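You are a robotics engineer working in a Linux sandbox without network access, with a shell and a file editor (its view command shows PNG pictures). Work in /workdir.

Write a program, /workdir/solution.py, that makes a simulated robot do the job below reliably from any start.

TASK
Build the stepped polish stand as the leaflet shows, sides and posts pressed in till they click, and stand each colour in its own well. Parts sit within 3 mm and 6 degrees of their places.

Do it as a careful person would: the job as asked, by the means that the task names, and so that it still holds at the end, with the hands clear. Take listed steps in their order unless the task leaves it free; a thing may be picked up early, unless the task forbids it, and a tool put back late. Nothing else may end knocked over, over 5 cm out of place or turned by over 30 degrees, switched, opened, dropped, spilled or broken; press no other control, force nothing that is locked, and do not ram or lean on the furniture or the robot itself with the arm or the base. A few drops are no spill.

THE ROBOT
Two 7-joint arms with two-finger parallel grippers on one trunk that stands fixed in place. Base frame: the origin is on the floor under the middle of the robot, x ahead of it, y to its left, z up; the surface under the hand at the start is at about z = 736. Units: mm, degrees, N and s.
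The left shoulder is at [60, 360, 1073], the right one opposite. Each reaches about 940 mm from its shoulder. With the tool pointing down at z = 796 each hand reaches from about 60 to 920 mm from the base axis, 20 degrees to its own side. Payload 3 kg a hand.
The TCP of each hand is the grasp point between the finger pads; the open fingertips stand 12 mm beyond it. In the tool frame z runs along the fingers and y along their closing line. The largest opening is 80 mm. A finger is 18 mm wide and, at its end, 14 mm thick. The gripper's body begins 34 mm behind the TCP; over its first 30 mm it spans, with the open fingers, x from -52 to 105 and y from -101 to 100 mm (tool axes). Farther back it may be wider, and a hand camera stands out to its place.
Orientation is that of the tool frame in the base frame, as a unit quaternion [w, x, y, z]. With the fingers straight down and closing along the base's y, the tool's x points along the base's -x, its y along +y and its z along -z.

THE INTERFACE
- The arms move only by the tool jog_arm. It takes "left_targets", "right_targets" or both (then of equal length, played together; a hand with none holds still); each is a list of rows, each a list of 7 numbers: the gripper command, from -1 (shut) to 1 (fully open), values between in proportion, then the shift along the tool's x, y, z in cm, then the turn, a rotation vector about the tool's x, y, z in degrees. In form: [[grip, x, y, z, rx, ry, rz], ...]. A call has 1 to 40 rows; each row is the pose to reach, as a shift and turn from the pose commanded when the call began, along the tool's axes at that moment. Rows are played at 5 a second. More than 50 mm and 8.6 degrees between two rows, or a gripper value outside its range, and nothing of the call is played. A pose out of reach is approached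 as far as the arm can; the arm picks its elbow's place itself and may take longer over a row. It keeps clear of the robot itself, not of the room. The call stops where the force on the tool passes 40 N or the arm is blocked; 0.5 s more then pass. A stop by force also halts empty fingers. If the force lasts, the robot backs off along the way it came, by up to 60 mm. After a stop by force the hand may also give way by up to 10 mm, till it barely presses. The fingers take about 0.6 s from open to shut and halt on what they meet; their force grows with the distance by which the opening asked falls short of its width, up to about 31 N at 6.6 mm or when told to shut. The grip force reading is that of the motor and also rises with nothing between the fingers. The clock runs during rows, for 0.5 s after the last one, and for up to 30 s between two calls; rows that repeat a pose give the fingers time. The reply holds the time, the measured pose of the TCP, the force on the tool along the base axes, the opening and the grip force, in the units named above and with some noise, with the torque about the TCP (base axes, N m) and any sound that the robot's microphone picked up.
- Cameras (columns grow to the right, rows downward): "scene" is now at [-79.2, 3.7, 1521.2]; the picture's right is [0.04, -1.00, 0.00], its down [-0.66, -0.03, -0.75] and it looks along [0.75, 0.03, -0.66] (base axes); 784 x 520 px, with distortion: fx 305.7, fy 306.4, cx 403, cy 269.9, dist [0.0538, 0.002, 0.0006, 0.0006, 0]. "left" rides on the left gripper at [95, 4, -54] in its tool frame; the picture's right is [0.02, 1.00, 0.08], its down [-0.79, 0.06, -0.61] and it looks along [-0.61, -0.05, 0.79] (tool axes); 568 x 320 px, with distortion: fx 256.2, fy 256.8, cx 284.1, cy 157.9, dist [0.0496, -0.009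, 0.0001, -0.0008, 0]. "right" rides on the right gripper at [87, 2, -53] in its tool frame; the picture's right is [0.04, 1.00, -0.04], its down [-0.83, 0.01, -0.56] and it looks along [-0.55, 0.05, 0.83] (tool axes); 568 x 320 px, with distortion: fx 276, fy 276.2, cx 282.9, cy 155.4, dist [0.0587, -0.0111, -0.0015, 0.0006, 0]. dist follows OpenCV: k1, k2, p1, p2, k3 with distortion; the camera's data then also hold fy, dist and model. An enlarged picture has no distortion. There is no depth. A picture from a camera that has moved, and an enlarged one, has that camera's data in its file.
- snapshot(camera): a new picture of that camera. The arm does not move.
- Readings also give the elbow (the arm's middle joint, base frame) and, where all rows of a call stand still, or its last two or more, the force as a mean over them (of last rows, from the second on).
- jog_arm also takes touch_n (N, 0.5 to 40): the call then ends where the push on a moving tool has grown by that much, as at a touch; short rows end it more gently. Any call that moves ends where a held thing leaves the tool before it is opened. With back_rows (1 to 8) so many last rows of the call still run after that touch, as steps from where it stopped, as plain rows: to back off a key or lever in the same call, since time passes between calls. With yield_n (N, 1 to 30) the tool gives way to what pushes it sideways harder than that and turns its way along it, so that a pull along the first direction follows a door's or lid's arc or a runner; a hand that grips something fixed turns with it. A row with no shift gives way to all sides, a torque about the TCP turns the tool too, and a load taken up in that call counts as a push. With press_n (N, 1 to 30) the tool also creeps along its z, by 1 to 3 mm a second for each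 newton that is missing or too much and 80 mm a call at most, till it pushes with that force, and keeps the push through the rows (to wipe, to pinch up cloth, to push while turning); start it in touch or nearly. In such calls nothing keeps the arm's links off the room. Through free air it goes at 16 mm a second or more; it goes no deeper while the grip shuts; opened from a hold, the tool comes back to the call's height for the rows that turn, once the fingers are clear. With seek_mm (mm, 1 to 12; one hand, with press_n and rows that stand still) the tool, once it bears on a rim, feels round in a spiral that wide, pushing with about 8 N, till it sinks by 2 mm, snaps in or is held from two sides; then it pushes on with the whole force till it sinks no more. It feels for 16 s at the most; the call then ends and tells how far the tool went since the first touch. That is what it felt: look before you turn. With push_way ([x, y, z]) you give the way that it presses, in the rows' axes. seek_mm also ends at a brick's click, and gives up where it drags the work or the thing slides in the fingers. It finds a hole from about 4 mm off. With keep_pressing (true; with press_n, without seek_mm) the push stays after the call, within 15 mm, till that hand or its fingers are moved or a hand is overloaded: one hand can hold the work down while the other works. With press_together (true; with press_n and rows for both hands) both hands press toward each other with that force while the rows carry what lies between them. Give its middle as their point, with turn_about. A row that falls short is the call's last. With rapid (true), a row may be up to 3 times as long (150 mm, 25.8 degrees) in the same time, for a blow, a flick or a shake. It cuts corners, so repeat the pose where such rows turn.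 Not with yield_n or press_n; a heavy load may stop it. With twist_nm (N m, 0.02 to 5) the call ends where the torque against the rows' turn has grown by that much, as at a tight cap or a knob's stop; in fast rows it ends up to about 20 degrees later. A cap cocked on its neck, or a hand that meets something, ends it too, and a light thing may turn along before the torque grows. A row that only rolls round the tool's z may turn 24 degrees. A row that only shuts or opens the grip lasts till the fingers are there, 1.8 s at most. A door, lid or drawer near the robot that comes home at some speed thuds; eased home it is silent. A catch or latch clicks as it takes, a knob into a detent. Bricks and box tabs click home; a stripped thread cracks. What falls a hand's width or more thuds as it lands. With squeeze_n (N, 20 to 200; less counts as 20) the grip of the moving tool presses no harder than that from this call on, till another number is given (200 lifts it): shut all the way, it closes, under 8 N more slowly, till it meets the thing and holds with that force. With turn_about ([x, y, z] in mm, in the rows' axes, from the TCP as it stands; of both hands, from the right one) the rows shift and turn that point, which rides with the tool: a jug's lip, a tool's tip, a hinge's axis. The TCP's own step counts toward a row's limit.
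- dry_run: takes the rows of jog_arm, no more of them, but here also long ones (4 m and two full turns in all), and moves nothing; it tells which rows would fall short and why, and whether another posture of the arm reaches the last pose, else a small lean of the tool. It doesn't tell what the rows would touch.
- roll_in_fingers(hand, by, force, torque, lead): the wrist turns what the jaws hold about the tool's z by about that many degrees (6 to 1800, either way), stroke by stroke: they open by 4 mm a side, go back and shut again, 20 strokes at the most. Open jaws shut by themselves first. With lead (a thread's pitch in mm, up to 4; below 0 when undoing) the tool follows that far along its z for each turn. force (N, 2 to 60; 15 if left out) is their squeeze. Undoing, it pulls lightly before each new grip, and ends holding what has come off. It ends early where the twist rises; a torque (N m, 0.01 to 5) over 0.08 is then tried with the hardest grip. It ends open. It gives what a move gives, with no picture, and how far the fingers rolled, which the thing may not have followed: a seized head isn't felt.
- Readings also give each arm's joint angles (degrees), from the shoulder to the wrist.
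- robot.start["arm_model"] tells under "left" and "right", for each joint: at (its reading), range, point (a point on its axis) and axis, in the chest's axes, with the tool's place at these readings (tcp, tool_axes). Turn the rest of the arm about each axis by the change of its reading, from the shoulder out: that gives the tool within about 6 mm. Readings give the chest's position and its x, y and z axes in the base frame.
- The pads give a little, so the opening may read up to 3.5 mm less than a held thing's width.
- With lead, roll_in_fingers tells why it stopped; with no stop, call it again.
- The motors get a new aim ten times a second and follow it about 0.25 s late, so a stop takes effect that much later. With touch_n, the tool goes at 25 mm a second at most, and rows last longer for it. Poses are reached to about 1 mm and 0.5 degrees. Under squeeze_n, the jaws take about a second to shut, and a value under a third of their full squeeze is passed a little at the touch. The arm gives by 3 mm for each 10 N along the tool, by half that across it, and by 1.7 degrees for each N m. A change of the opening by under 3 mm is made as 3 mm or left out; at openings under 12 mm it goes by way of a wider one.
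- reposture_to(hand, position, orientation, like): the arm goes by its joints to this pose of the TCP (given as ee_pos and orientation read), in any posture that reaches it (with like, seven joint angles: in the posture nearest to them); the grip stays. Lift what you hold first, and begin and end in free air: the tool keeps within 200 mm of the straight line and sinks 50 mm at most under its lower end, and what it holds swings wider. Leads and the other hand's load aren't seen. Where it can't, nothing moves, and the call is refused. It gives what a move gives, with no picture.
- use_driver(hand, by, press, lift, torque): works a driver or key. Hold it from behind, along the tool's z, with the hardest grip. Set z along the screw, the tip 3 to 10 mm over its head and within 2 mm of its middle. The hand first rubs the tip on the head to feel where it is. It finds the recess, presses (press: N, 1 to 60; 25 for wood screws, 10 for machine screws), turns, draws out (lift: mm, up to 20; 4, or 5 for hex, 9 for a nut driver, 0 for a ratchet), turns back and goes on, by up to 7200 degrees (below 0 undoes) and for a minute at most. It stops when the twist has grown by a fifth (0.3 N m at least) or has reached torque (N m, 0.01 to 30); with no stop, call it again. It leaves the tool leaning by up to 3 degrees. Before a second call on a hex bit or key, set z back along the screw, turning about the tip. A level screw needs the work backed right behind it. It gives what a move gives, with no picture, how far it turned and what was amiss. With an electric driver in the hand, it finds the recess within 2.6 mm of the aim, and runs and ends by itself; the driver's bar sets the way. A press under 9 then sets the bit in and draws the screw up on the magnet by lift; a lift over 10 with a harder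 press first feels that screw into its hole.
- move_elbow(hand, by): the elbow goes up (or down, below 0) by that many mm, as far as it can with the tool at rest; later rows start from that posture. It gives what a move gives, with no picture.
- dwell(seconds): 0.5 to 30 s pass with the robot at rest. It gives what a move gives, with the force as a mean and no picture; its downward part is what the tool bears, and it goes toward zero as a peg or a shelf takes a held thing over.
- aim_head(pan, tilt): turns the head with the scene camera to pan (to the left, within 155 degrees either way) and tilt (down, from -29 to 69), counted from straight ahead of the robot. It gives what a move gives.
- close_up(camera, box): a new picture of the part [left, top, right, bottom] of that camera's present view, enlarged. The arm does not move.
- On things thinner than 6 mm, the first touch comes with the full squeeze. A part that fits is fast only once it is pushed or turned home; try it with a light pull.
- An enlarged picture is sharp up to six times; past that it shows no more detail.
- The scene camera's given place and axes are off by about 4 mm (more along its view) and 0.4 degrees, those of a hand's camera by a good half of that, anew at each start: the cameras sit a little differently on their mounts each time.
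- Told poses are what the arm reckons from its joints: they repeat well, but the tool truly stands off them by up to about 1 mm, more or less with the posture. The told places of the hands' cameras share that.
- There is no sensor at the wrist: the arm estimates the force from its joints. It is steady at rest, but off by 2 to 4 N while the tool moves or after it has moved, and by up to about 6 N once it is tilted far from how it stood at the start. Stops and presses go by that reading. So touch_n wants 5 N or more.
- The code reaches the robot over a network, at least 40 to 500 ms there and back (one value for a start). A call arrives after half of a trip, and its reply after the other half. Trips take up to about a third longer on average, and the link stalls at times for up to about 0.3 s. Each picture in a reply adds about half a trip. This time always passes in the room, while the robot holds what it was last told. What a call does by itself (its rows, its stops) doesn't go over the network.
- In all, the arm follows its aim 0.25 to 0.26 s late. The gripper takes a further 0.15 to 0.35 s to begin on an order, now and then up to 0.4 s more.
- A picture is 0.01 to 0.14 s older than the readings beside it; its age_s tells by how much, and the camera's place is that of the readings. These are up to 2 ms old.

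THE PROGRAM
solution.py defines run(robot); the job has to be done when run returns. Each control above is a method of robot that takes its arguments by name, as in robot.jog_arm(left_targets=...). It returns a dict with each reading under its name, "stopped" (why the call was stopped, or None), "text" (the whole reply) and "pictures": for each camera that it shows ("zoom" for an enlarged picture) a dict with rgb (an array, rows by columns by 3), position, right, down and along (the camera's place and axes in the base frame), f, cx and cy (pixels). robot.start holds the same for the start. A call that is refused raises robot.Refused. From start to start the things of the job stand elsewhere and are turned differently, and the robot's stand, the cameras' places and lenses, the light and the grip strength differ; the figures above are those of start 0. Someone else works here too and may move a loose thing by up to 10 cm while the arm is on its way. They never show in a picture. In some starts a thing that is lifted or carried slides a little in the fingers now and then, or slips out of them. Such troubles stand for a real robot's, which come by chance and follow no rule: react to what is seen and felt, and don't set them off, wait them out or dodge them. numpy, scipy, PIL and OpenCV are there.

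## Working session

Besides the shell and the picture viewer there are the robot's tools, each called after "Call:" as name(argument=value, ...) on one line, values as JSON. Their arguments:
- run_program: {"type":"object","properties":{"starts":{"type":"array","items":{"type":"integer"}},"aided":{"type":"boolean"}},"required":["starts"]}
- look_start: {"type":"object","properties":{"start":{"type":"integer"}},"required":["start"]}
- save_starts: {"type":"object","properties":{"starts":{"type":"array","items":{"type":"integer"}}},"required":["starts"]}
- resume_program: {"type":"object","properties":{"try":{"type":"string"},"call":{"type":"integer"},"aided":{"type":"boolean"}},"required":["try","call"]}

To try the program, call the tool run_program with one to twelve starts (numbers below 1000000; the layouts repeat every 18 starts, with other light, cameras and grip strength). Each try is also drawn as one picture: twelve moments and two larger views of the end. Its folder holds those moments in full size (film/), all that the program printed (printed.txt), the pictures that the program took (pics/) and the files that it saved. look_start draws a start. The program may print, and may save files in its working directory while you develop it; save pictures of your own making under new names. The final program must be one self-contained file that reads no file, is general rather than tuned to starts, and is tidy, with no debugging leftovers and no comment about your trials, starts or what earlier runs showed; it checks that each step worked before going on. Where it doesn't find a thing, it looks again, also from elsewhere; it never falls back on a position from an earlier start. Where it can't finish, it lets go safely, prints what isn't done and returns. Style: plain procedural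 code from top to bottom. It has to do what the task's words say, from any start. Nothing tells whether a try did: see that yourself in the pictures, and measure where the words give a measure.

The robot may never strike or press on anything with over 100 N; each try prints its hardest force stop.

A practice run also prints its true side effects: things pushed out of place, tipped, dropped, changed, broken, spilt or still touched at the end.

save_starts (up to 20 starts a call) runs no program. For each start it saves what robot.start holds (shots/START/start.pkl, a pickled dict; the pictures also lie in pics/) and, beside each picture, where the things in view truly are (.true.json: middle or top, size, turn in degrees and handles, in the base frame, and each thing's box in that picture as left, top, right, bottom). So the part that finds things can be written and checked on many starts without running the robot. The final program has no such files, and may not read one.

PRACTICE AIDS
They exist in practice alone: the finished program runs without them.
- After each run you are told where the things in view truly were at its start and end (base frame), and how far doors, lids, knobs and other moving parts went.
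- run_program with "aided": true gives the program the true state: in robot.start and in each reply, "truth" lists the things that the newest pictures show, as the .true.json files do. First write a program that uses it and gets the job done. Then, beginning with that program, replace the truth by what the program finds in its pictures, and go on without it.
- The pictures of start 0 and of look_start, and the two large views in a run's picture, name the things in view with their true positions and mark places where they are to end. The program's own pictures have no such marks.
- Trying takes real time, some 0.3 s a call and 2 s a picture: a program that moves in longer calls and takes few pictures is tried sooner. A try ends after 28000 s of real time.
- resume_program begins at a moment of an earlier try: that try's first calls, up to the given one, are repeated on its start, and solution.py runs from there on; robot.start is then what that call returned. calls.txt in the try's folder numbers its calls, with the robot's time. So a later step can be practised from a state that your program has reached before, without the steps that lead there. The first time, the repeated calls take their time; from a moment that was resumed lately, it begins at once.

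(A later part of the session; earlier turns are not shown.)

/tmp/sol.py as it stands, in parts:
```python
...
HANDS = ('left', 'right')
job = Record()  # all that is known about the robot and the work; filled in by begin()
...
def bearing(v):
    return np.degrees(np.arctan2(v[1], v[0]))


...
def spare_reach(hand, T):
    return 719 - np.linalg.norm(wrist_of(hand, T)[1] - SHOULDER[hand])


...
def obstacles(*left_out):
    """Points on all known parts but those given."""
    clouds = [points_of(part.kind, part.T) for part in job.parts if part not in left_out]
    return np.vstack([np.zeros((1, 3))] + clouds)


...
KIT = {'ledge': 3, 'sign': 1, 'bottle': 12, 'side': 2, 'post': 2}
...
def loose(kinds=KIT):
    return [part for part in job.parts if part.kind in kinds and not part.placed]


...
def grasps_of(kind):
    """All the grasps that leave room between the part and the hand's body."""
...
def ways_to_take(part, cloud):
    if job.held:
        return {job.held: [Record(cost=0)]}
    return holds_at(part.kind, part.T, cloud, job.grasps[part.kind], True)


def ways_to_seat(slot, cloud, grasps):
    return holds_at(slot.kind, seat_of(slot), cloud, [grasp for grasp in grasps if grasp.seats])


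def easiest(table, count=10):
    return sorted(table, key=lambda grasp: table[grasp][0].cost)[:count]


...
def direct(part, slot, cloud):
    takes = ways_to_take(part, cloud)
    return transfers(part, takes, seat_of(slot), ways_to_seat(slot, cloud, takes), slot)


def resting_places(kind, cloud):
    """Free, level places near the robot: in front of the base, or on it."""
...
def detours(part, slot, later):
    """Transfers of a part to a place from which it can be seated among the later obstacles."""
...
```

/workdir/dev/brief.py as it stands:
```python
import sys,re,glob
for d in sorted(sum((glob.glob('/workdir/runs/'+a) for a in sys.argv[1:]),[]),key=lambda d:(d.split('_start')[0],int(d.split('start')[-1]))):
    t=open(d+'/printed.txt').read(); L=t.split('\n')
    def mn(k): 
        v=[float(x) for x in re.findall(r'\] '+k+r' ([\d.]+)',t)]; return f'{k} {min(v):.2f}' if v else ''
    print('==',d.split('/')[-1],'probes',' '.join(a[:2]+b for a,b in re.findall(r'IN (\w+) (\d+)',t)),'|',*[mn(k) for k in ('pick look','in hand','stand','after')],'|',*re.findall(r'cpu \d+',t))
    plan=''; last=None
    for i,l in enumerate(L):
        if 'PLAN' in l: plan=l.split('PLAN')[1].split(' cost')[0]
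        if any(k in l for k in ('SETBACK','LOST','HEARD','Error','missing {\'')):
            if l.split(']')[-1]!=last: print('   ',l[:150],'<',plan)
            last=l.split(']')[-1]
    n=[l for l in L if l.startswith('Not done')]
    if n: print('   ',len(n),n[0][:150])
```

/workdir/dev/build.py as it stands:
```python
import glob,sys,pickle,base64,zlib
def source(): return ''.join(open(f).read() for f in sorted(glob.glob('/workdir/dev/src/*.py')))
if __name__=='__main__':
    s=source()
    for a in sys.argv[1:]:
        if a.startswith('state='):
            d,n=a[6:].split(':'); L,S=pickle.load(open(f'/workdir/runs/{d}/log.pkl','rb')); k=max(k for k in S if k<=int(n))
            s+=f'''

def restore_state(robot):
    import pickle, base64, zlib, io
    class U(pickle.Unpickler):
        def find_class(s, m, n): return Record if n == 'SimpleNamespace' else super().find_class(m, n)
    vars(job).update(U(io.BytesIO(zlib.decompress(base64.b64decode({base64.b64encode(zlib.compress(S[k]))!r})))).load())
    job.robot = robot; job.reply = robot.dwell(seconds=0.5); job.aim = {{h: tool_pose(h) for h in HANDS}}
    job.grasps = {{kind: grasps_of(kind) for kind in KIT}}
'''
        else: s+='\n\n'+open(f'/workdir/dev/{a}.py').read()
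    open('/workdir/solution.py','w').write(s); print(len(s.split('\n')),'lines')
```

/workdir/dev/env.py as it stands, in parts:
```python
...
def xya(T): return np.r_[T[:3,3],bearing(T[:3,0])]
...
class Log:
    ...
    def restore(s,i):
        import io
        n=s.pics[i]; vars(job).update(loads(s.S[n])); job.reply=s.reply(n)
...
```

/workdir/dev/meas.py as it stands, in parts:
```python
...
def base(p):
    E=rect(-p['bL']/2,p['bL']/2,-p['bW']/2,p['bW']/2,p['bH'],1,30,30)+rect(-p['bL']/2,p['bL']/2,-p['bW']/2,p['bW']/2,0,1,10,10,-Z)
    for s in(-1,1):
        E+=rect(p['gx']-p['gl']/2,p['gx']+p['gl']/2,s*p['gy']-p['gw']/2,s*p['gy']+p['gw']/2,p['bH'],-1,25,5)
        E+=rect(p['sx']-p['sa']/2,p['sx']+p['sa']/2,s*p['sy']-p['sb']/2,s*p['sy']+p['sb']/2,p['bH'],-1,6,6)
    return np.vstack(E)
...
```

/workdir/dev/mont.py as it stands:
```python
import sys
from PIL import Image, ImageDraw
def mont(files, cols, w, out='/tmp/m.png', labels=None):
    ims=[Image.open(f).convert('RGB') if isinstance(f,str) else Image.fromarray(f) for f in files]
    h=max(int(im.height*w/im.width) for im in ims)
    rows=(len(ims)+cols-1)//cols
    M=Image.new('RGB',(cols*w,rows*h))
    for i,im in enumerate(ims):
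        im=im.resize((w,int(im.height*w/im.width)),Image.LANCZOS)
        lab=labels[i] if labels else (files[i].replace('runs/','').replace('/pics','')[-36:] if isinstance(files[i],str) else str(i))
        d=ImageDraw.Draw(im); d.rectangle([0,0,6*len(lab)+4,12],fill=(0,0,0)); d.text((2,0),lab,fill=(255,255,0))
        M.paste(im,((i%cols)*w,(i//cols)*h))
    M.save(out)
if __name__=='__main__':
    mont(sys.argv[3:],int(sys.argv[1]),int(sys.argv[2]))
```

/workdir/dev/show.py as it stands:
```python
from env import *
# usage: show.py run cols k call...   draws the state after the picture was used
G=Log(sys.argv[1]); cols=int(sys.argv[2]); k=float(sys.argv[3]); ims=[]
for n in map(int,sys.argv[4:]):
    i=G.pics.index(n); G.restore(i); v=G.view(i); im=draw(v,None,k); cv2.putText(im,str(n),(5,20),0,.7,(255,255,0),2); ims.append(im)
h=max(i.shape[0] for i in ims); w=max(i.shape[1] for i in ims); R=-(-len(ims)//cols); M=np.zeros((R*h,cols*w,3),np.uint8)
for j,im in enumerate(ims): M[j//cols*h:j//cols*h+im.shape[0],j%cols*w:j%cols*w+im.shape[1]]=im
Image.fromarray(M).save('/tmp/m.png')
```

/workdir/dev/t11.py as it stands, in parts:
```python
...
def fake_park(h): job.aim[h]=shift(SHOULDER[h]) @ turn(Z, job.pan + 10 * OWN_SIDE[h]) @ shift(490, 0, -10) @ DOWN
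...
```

View /workdir/start0/pics/000_scene.png

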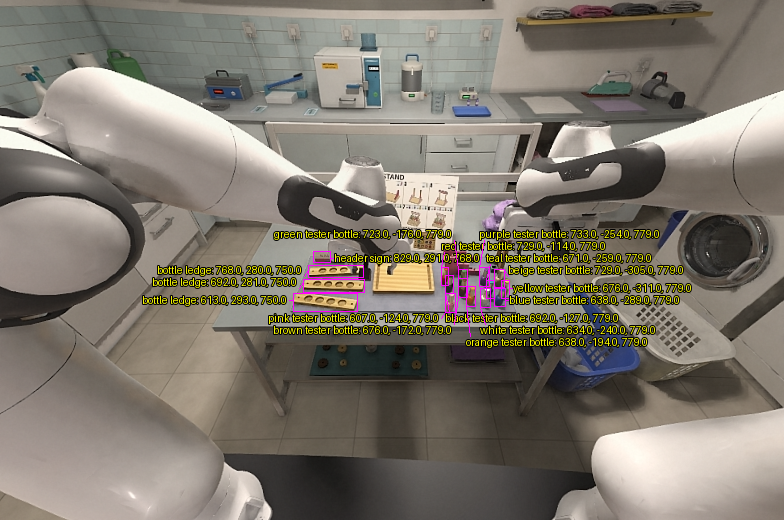

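```bash
cd /workdir/dev && python3 brief.py '022*'; grep -v -E "steer|lower" ../runs/022_start78/printed.txt | cut -c1-170 | head -90
```

```text
== 022_start28 probes si0 si0 po0 po0 si0 le0 le0 le0 bo0 bo0 bo0 bo0 bo0 bo0 bo0 bo0 bo0 bo0 bo0 bo0 | pick look 0.76 in hand 0.46 stand 0.71 after 0.75 | cpu 134
    [114 286s] SETBACK the post has slipped in the fingers <  stage post right
    [184 430s] SETBACK the post does not stand as expected <  right post left
== 022_start78 probes si0 si0 po0 po3 si0 le0 le0 | pick look 0.72 in hand 0.32 stand 0.80 after 0.74 | cpu 87
    [232 427s] SETBACK no way was found to fetch the top ledge <  middle ledge left
    13 Not done: the top ledge
[14 38s] scale 96.37
[18 45s] stand from head 0.99 [-0.1   0.02  0.    0.    0.   -0.01]
[23 55s] missing {}
[26 89s] PLAN stage sign right cost 11.44 at [  0.   -95.41  48.19] tilt 45.0 w 4.82
[28 97s] pick look 0.72 [-1.32 -0.06  0.01  0.    0.    0.36]
[34 104s] gap 4.4 4.82 slack [ 0.45  0.   -0.43  0.   -0.03  0.  ] [10.9, 3.1, 1.7]
[37 114s] in hand 0.56 [] slip [-0.15 -0.   -0.11 -0.01 -0.09  0.01] foot [ 0.02 -0.25 -0.18]
[43 122s] PLAN left side right cost 2.81 at [ 0.    0.   50.11] tilt 10.0 w 8.67
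[45 133s] pick look 0.81 [ 0.02  1.38 -0.24  0.    0.    0.53]
[48 138s] gap 8.1 8.67 slack [ 0.19  0.   -0.02  0.   -0.06 -0.  ] [2.6, 0.0, 1.1]
[52 150s] in hand 0.85 [0.85 0.85] slip [ 0.36 -0.01  0.09 -0.   -0.2  -0.01] foot [ 0.2   0.   -0.03]
[52 150s] stand 0.9 [-3.49  0.17 -0.18  0.    0.    0.52]
[55 154s] probe 0 [ 0.38 -0.33  8.    0.06 -0.01  0.11]
[55 154s] IN side 0
[64 166s] stand 0.86 [-3.44  0.37 -0.18  0.    0.    0.27]
[64 166s] after 0.92 [ 0.05 -0.09  0.09 -0.12  0.04 -0.13]
[65 166s] PLAN stage side right cost 1.7 at [45.3   0.   76.14] tilt -0.0 w 45.3
[67 174s] pick look 0.92 [ 0.93  0.96 -0.31  0.    0.    0.39]
[70 179s] gap 45.5 45.3 slack [ 0.23 -0.    0.4   0.    0.11 -0.  ] [3.0, 0.6, 1.7]
[73 188s] in hand 0.96 [0.95 0.9  0.95] slip [ 0.37  0.01  0.18 -0.01  0.14  0.13] foot [ 0.03  0.66 -0.19]
[81 198s] PLAN right side right cost 0.72 at [ 0.   0.  45.3] tilt 10.0 w 8.67
[83 203s] pick look 0.77 [-0.02  0.19  0.    0.    0.    0.24]
[86 208s] gap 8.6 8.67 slack [-0.23 -0.   -0.17  0.   -0.14  0.  ] [1.3, 0.8, -0.1]
[89 215s] in hand 0.81 [0.8  0.84] slip [ 0.18  0.1   0.1  -0.05 -0.16  0.  ] foot [ 0.07 -0.13 -0.07]
[89 215s] stand 0.96 [-3.1   0.1  -0.29  0.    0.    0.28]
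[92 219s] probe 0 [-0.1  -0.17  8.11  0.15  0.11 -0.23]
[92 219s] IN side 0
[100 230s] stand 0.87 [-2.9   0.21 -0.12  0.    0.    0.31]
[100 230s] after 0.88 [0.01 0.14 0.03 0.14 0.06 0.02]
[101 230s] PLAN left post right cost 0.77 at [  0.     0.   152.27] tilt -20.0 w 15.42
[103 238s] pick look 0.8 [ 1.69 -0.08  0.2   0.    0.   -0.57]
[109 245s] gap 15.3 15.42 slack [ 0.08  0.   -0.29  0.   -0.17  0.  ] [-0.3, 0.1, 1.6]
[112 253s] in hand 0.67 [0.65 0.66 0.67 0.67 0.65] slip [ 0.32 -0.12 -0.08 -0.06  0.37  0.02] foot [-1.3   0.06 -0.04]
[112 253s] stand 0.96 [-3.47  0.38 -0.19  0.    0.    0.36]
[118 260s] probe 0 [ 0.92 -0.38  8.05  0.3  -0.32 -0.09]
[118 260s] IN post 0
[125 271s] stand 0.9 [-3.59  0.7   0.07  0.    0.    0.4 ]
[125 271s] after 0.76 [-0.06  0.08  0.05  0.03  0.05 -0.01]
[126 271s] PLAN right post right cost 0.5 at [  0.     0.   152.27] tilt -5.0 w 15.42
[128 276s] pick look 0.77 [ 0.02  2.22  0.02  0.    0.   -1.59]
[134 284s] gap 15.6 15.42 slack [ 0.54 -0.   -0.78 -0.   -0.19  0.  ] [-0.6, 0.1, 1.2]
[137 291s] in hand 0.52 [] slip [ 0.28 -0.02 -0.03  0.    0.22  0.  ] foot [ 0.02 -0.88 -0.  ]
[137 291s] stand 0.94 [-3.02  0.36 -0.12  0.    0.    0.42]
[142 297s] probe 0 [ 0.33  0.03 11.43 -0.27 -0.01  0.01]
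[148 303s] probe 1 [-0.43  0.26 11.53 -0.27 -0.01  0.1 ]
[154 310s] probe 2 [ 0.27 -0.75 11.73 -0.29  0.15  0.02]
[160 316s] probe 3 [0.08 1.67 8.33 0.05 0.02 0.18]
[160 316s] IN post 3
[168 326s] stand 0.9 [-3.07  0.12 -0.05  0.    0.    0.42]
[168 326s] after 0.84 [-0.16  0.34  0.19 -0.25  0.09 -0.02]
[169 326s] PLAN sign right cost 1.55 at [ 0.    0.   44.33] tilt 30.0 w 4.82
[171 333s] pick look 0.89 [-1.01  0.66 -0.01  0.    0.    0.21]
[177 340s] gap 4.7 4.82 slack [ 0.13 -0.   -0.97  0.   -0.1   0.  ] [0.2, -1.1, 1.1]
[180 350s] in hand 0.32 [] slip [-0.01 -0.02  0.01 -0.01 -0.03  0.01] foot [-0.01 -0.02 -0.01]
[180 350s] stand 0.87 [-2.84 -0.02 -0.21  0.    0.    0.37]
[186 357s] probe 0 [-0.15  0.69 13.9   0.07  0.06 -0.19]
[186 357s] IN sign 0
[190 362s] stand 0.82 [-2.48  0.19 -0.11  0.    0.    0.33]
[190 362s] after 0.74 [ 0.22 -0.    0.03  0.02  0.05 -0.  ]
[191 362s] PLAN bottom ledge right cost 2.4 at [ 0.    0.   14.88] tilt -10.0 w 42.4
[193 371s] pick look 0.97 [ 5.39  1.65 -0.5   0.    0.    0.47]
[199 378s] gap 42.1 42.4 slack [ 0.01 -0.   -0.45 -0.   -0.08  0.  ] [2.3, 0.6, 0.8]
[202 384s] in hand 0.93 [0.93] slip [-0.18 -0.11 -0.03 -0.   -0.22 -0.02] foot [0.11 0.23 0.06]
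[202 384s] stand 0.92 [-3.8  -0.62 -0.06  0.    0.    0.44]
[205 389s] probe 0 [ 0.18  0.04  9.06  0.02  0.05 -0.34]
[205 389s] IN ledge 0
[209 393s] stand 0.93 [-3.61 -0.35 -0.32  0.    0.    0.35]
[209 393s] after 0.95 [ 0.04 -0.03 -0.08  0.09  0.03 -0.16]
[211 399s] PLAN middle ledge left cost 4.14 at [-2.74  0.   18.91] tilt -20.0 w 16.63
[213 403s] pick look 0.94 [-2.99 -1.61  0.39  0.    0.   -0.21]
[219 410s] gap 16.4 16.63 slack [-0.2  -0.   -0.49 -0.   -0.03 -0.  ] [-1.5, -0.6, 0.2]
[222 416s] in hand 0.95 [0.7  0.66 0.54 0.61 0.6  0.94] slip [-0.52  0.22 -0.37 -0.04 -1.25  0.01] foot [0.79 0.24 0.59]
[222 416s] stand 0.86 [-1.96  0.33  0.29  0.    0.    0.36]
[228 422s] probe 0 [-0.05  0.24  8.34  0.13 -0.08  0.16]
[228 422s] IN ledge 0
[232 427s] stand 0.9 [-1.66  0.56  0.18  0.    0.    0.36]
[232 427s] after 0.95 [-0.05  0.41  0.11 -0.02  0.   -0.03]
[232 427s] SETBACK no way was found to fetch the top ledge
[237 434s] stand from head 0.87 [-1.35 -0.51  0.    0.    0.    0.02]
[239 438s] stand 0.81 [-3.86 -0.03  0.14  0.    0.    0.45]
[239 438s] doubted sign (np.float64(17.00849787606184), np.float64(100.04998750624608)) (np.float64(73.03649087955965), np.float64(146.0729817591193))
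[239 438s] SETBACK no way was found to fetch the top ledge
[243 444s] stand from head 0.87 [ 0.96  0.07  0.    0.    0.   -0.07]
[245 449s] stand 0.8 [-3.9   0.17  0.23  0.    0.    0.46]
[245 449s] doubted sign (np.float64(20.00999750124922), np.float64(100.04998750624608)) (np.float64(75.03749062968457), np.float64(146.0729817591193))
[245 449s] SETBACK no way was found to fetch the top ledge
[249 454s] stand from head 0.87 [ 0.84 -0.1   0.    0.    0.   -0.1 ]
[251 459s] stand 0.81 [-3.93  0.08  0.15  0.    0.    0.44]
[251 459s] doubted sign (np.float64(16.007998000999375), np.float64(100.04998750624608)) (np.float64(73.03649087955965), np.float64(146.0729817591193))
[251 459s] SETBACK no way was found to fetch the top ledge
```

```bash
cd /workdir/dev && python3 - <<'E'
from env import *
G=Log('022_start78'); print(G.pics[-12:])
E
python3 show.py 022_start78 2 1 241 242 243 245
```

```text
[253, 254, 255, 257, 259, 260, 261, 263, 265, 266, 267, 269]
```

View /tmp/m.png

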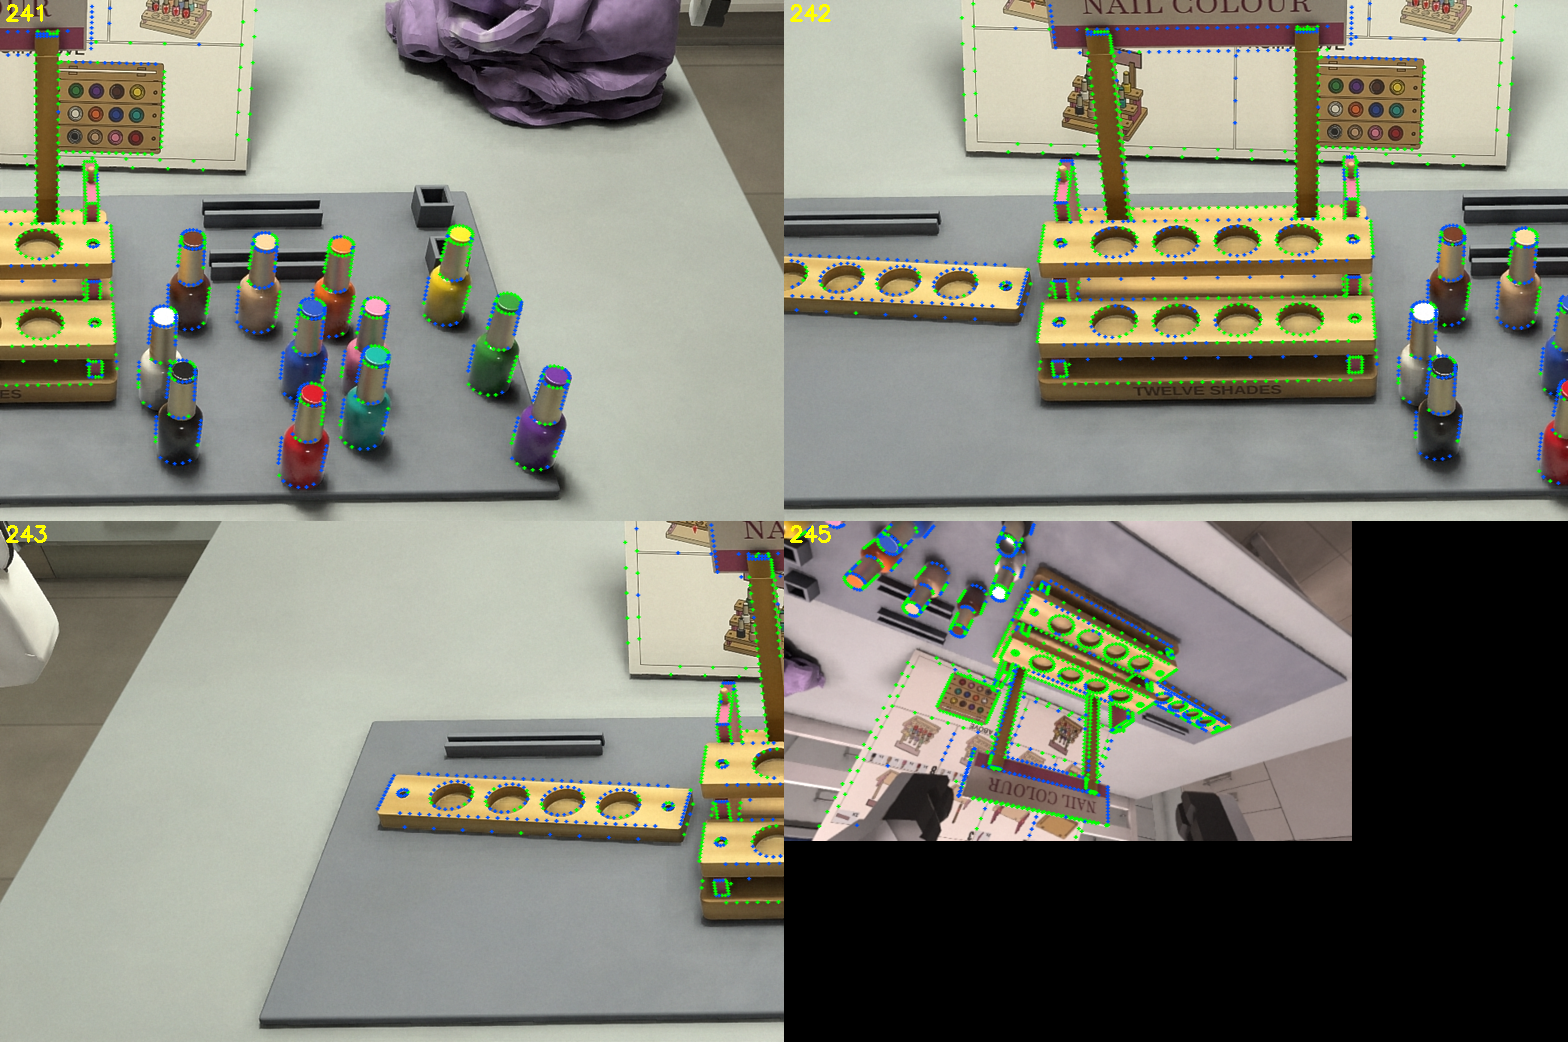

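```bash
cd /workdir/dev && cat t19.py | head -30; cat > t20.py <<'E'
from env import *
import env,t11
G=Log('022_start78'); G.restore(len(G.pics)-1); job.grasps={k:grasps_of(k) for k in KIT}
for h in HANDS: t11.fake_park(h)
p=loose(['ledge'])[0]; print(xya(p.T), xya(job.base.T)); slot=job.steps[3][2]
cloud=obstacles(p)
def d(g): return f"{g.hand} w{g.width:.0f} y{g.T[1,3]:.0f} t{np.degrees(np.arcsin(g.T[2,0])):.0f}"
takes=ways_to_take(p,cloud)
for g in easiest(takes,30): print('take',d(g),[(round(w.cost,1),round(bearing(w.spin[:3,0])),round(spare_reach(g.hand,p.T@w.spin@g.T))) for w in takes[g]])
seats=ways_to_seat(slot,cloud,job.grasps['ledge'])
for g in easiest(seats,30): print('seat',d(g),[(round(w.cost,1),round(bearing(w.spin[:3,0]))) for w in seats[g]])
print(len(direct(p,slot,cloud)),[xya(T) for T in resting_places('ledge',cloud)],len(detours(p,slot,cloud)))
E
python3 t20.py
```

```text
from t11 import *
def ld(st):
    vars(job).update(load(f"jobs/job{st}.pkl")); [setattr(p,"tried",[]) for p in job.parts]; job.floor=job.base.T[2,3]-3
    job.steps=leaflet_steps(); job.slots=sum(job.steps,[]); job.grasps={k:grasps_of(k) for k in KIT}
    for h in HANDS: fake_park(h)
if __name__=='__main__':
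  for st in (6,1):
    ld(st); p=loose(['sign'])[0]; s=job.scale; cloud=obstacles(p); print(st,xya(p.T)); own=points_of('sign',np.eye(4))
    for h,y,z in (('right',-90,46),('right',-96,48),('right',-99,50),('left',0,48),('left',90,48)):
      for lean in (0,4,8,12):
        out=[]
        for tilt in range(-70,71,5):
          for yaw in (90,270):
            g=shift(0,y*s,z*s)@turn(Z,yaw)@turn(Y,180+tilt); T=p.T@turn(Y,-lean)@g
            out.append((round(spare_reach(h,T),1),tilt,yaw,round(clearance(h,T,25,cloud)),round(gap_to(hand_boxes(h,5)[6:],apply(inverse(g),own))),np.round(wrist_joints(h,T)).tolist()))
        print(h,y,z,lean,[tuple(map(lambda v: float(v) if not isinstance(v,list) else v,o)) for o in sorted([o for o in out if o[3]>1 and o[4]>2],reverse=True)[:2]])
  for st in (10,11):
   ld(st)
   for p in loose(['side','post']): print(p.kind,xya(p.T),[round(np.linalg.norm((p.T[:3,3]-SHOULDER[h])[:2])) for h in HANDS])
   for p in loose(['side']):
    cloud=obstacles(*loose(['side']))
    out=[(round(spare_reach(g.hand,p.T@g.T)),g.hand,round(g.width),round(np.degrees(np.arccos(-g.T[2,2]))),round(clearance(g.hand,p.T@g.T,g.opening,cloud)),np.round(wrist_joints(g.hand,p.T@g.T)).tolist()) for g in job.grasps['side']]
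    print(sorted(out,reverse=True)[:10])
[807.48  79.89 740.08 162.17] [ 734.29 -149.16  740.35  -12.57]
take left w17 y0 t-15 [(np.float64(2.0), 180, 47)]
take left w17 y0 t-20 [(np.float64(2.1), 180, 60)]
take left w17 y0 t-10 [(np.float64(2.1), 180, 33)]
take left w17 y0 t15 [(np.float64(2.5), 0, 47)]
take left w17 y0 t20 [(np.float64(2.6), 0, 60)]
take left w17 y0 t-5 [(np.float64(2.6), 180, 17)]
take left w17 y0 t10 [(np.float64(2.6), 0, 33)]
take left w17 y0 t5 [(np.float64(3.1), 0, 17)]
seat right w42 y98 t45 [(np.float64(2.8), 180)]
seat right w42 y-98 t-45 [(np.float64(2.8), 0)]
seat right w42 y-98 t-40 [(np.float64(2.8), 0)]
seat right w42 y98 t40 [(np.float64(2.8), 180)]
seat right w42 y-98 t-35 [(np.float64(3.0), 0)]
seat right w42 y98 t35 [(np.float64(3.0), 180)]
seat right w42 y98 t50 [(np.float64(3.1), 180)]
seat right w42 y98 t55 [(np.float64(3.6), 180)]
seat right w42 y98 t60 [(np.float64(4.0), 180)]
seat right w17 y0 t-20 [(np.float64(5.0), 0)]
seat right w42 y-98 t-30 [(np.float64(5.1), 0)]
seat right w42 y98 t30 [(np.float64(5.1), 180)]
seat right w42 y-98 t-50 [(np.float64(5.1), 0)]
seat right w42 y-98 t-55 [(np.float64(5.6), 0)]
seat right w42 y-98 t-60 [(np.float64(8.5), 0)]
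0 [] 0
```

```bash
cd /workdir/dev && cp -r src src_022 && cat cases.py t18.py t18b.py | head -90; grep -E "lower" ../runs/022_start28/printed.txt | cut -c1-100 | sed -n '1,12p;40,60p'
```

```text
from env import *
BAD={('022_start28',122),('022_start28',173)}|{('020_start1',n) for n in (512,520,575,584,672)}|{('020_start2',n) for n in (600,764,834)}
def in_hand_cases(runs,kinds=None):
    for d in runs:
        G=Log(d)
        for i,n in enumerate(G.pics):
            if G.L[n][0]!='snapshot' or (d,n) in BAD: continue
            G.restore(i)
            if job.held and G.L[n][1]['camera']==job.held.hand and (not kinds or job.held.part.kind in kinds):
                v=G.view(i); job.held.part.T=tool_pose(job.held.hand)@inverse(job.held.T)
                yield d,n,v
from cases import *
import env
def telling(part, view, tool):
    _, across, offset, pixel = measure(part, view, 0.8)
    hits = abs(np.nan_to_num(offset, nan=9)) < np.hypot(0.8 * pixel, 0.4)
    w = np.sqrt(1.001 - (across @ tool[:3, 1])**2)
    m = abs(across @ tool[:3, 1]) < 0.85
    return hits.sum()/(len(hits)+4), (hits*w).sum()/(w.sum()+3), hits[m].sum()/(m.sum()+3), hits[m].sum(), m.sum()
slips = grid(np.arange(-14, 15, 2), [0], np.arange(-14, 15, 2), [0], np.arange(-20, 21, 2), [0])
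SL=np.array([from_step(slip) for slip in slips])
def cands(view):
    held, part, tool = job.held, job.held.part, tool_pose(job.held.hand)
    fit([part], [view], tool, (0.7, 0.3, 0.7, 0.15, 0.5, 0.15), (2, 1.2, 0.8, 0.8))
    out=[(part.T,telling(part,view,tool))]
    for part.T in best_poses(part.kind, tool @ SL @ inverse(held.T), view, 2, 6):
        fit([part], [view], tool, (2, 0.3, 2, 0.15, 2, 0.15)); out.append((part.T,telling(part,view,tool)))
    return out
rng=np.random.default_rng(0); R=[]
for d,n,v in in_hand_cases(['020_start1','020_start2','019_start2','020_start7','022_start28','022_start78']):
    held=job.held; p=held.part; tool=tool_pose(held.hand); H=held.T
    fit([p],[v],tool,(0.7,0.3,0.7,0.15,0.3,0.15),(2,1.2,0.8,0.8)); true=p.T
    for k in range(6):
        s=np.zeros(6)
        if k: s[:3]=tool[2,:3]*rng.uniform(0,8)*(1,0,1)+(rng.uniform(-3,3),0,0); s[4]=rng.uniform(-9,9)*(k>2)
        held.T=H@from_step(-s); p.T=exp=tool@inverse(held.T)
        R.append((d,n,p.kind,np.degrees(np.arcsin(H[2,0])),k,[(np.hypot(*step_between(true,T)[:2]),step_between(true,T)[2],apart(true,T)[1],*apart(exp,T),*sc) for T,sc in cands(v)]))
pickle.dump(R,open('/tmp/t18.pkl','wb'))
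import pickle,numpy as np,collections
R=pickle.load(open('/tmp/t18.pkl','rb'))
for col in (5,6,7):
  for margin,pen in ((.05,0),(.1,0),(.15,0),(.05,.005),(.05,.01),(.03,.015),(.05,.02)):
    c=collections.Counter(); t=collections.Counter()
    for d,n,kind,tilt,k,C in R:
        C=np.array(C); m=C[:,col]-pen*C[:,4]-margin*(np.arange(len(C))>0); b=C[m.argmax()]
        key=(kind[:3],min(k,1)); t[key]+=1; c[key]+=b[0]>(2.5 if k else 1) or abs(b[1])>2
    print(col,margin,pen,' '.join(f'{a}{b}:{c[a,b]}/{t[a,b]}' for a,b in sorted(t)))
[39 131s] lower 2.8 lag 0.8 [0.3, -0.2, 0.2] []
[55 169s] lower 5.5 lag -0.5 [1.1, 1.0, 1.6] []
[56 171s] lower 8.36 lag 1.46 [0.5, 1.2, 4.5] []
[57 172s] lower 6 lag 5.9 [-4.3, 2.5, 15.8] []
[58 174s] lower 4 lag 3.9 [-7.4, 3.0, 23.3] []
[59 175s] lower 3 lag 2.8 [-10.5, 3.6, 29.0] []
[60 176s] lower 3 lag 2.1 [-12.4, 4.8, 32.7] ['heard: snap']
[79 214s] lower 2.8 lag 0.8 [2.8, -1.9, 4.1] []
[97 248s] lower 5.5 lag -0.5 [1.5, 1.5, -0.4] []
[98 250s] lower 8.36 lag 1.46 [1.2, 1.3, 1.6] []
[99 252s] lower 6 lag 5.9 [-0.8, 2.5, 10.7] []
[100 253s] lower 4 lag 2.8 [-0.1, 2.9, 14.8] ['heard: snap']
[395 836s] lower 5.5 lag 0.8 [1.0, -0.2, -0.9] []
[396 837s] lower 6.38 lag 0.08 [1.6, -0.1, -0.1] []
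[417 874s] lower 5.5 lag -0.8 [0.5, 0.8, 1.9] []
[418 876s] lower 6.38 lag 1.08 [0.8, 1.0, 1.5] []
[438 913s] lower 5.5 lag -0.3 [-0.3, 0.6, 0.3] []
[439 915s] lower 6.38 lag 0.38 [-0.2, -0.1, 1.0] []
[461 958s] lower 5.5 lag 0.6 [1.2, 0.2, 0.0] []
[462 959s] lower 6.38 lag -0.12 [1.1, 0.4, 0.5] []
[480 993s] lower 5.5 lag 0.0 [-0.5, 0.7, -0.2] []
[481 994s] lower 6.38 lag -0.32 [0.4, 0.3, 1.4] []
[500 1029s] lower 5.5 lag -0.8 [0.6, 1.9, 0.2] []
[501 1031s] lower 6.38 lag 0.78 [0.5, 1.2, 0.9] []
[521 1065s] lower 5.5 lag -0.2 [0.6, 0.3, 0.2] []
[522 1066s] lower 6.38 lag 0.08 [0.3, 0.6, 0.7] []
[543 1099s] lower 5.5 lag -0.8 [-1.0, 2.3, 0.1] []
[544 1101s] lower 6.38 lag 0.68 [-0.9, 2.5, 0.5] []
```

```bash
cd /workdir/dev && for r in 019_start2 020_start1 020_start2 020_start7 022_start28 022_start78; do echo $r; grep -E "PLAN|snap" ../runs/$r/printed.txt | grep -B1 snap | grep -v '^--' | cut -c1-110 | sed -e 's/cost.*tilt/tilt/' | paste - - | cut -c1-170; done
```

```text
019_start2
[96 156s] PLAN right side right tilt -5.0 w 8.53	[116 204s] lower 4 lag 3.1 [-6.0, -3.7, 21.1] ['heard: snap']
[188 299s] PLAN left side left tilt 5.0 w 8.53	[203 325s] lower 4 lag 3.0 [-10.5, 5.5, 19.0] ['heard: snap']
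[216 338s] PLAN right post right tilt -25.0 w 15.16	[236 376s] lower 4 lag 3.0 [2.7, -2.7, 13.2] ['heard: snap']
[241 381s] PLAN left post right tilt 40.0 w 15.16	[260 417s] lower 6 lag 5.1 [-0.1, -3.3, 10.5] ['heard: snap']
020_start1
[269 476s] PLAN left side right tilt 10.0 w 8.71	[287 508s] lower 4 lag 3.0 [-5.9, -4.1, 19.1] ['heard: snap']
[320 559s] PLAN right side right tilt 5.0 w 8.71	[337 591s] lower 6 lag 4.9 [-6.4, -2.0, 13.3] ['heard: snap']
[354 596s] PLAN left post right tilt 20.0 w 15.49	[374 643s] lower 3 lag 2.0 [2.5, -0.6, 14.2] ['heard: snap']
[380 650s] PLAN right post right tilt -5.0 w 15.49	[395 683s] lower 6 lag 4.8 [-2.8, 0.1, 10.1] ['heard: snap']
020_start2
[100 156s] PLAN right side right tilt -5.0 w 8.53	[116 199s] lower 6 lag 4.9 [-0.6, 0.1, 13.2] ['heard: snap']
[167 244s] PLAN left side right tilt -10.0 w 8.53	[183 286s] lower 3 lag 2.2 [-7.0, -10.5, 23.9] ['heard: snap']
[195 291s] PLAN right post right tilt -25.0 w 15.17	[215 332s] lower 4 lag 3.1 [1.4, -0.6, 17.9] ['heard: snap']
[220 337s] PLAN left post right tilt 40.0 w 15.17	[237 372s] lower 4 lag 2.9 [0.4, -4.4, 14.6] ['heard: snap']
020_start7
[97 171s] PLAN right side right tilt -10.0 w 8.64	[120 218s] lower 3 lag 1.6 [-9.4, -8.8, 29.4] ['heard: snap']
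022_start28
[43 143s] PLAN left side left tilt 10.0 w 8.89	[60 176s] lower 3 lag 2.1 [-12.4, 4.8, 32.7] ['heard: snap']
[82 218s] PLAN right side left tilt -15.0 w 8.89	[100 253s] lower 4 lag 2.8 [-0.1, 2.9, 14.8] ['heard: snap']
[130 319s] PLAN left post left tilt -10.0 w 15.81	[148 354s] lower 4 lag 3.2 [-1.4, 0.3, 17.3] ['heard: snap']
[190 436s] PLAN right post left tilt 25.0 w 15.81	[204 470s] lower 4 lag 3.0 [-3.8, 4.5, 15.5] ['heard: snap']
022_start78
[43 122s] PLAN left side right tilt 10.0 w 8.67	[60 160s] lower 3 lag 1.6 [-9.8, -5.6, 28.9] ['heard: snap']
[81 198s] PLAN right side right tilt 10.0 w 8.67	[96 224s] lower 3 lag 2.3 [-10.2, -5.0, 25.3] ['heard: snap']
[101 230s] PLAN left post right tilt -20.0 w 15.42	[121 264s] lower 4 lag 2.8 [9.6, 2.1, 12.0] ['heard: snap']
[126 271s] PLAN right post right tilt -5.0 w 15.42	[164 321s] lower 3 lag 2.5 [-2.3, 0.7, 24.5] ['heard: snap']
```

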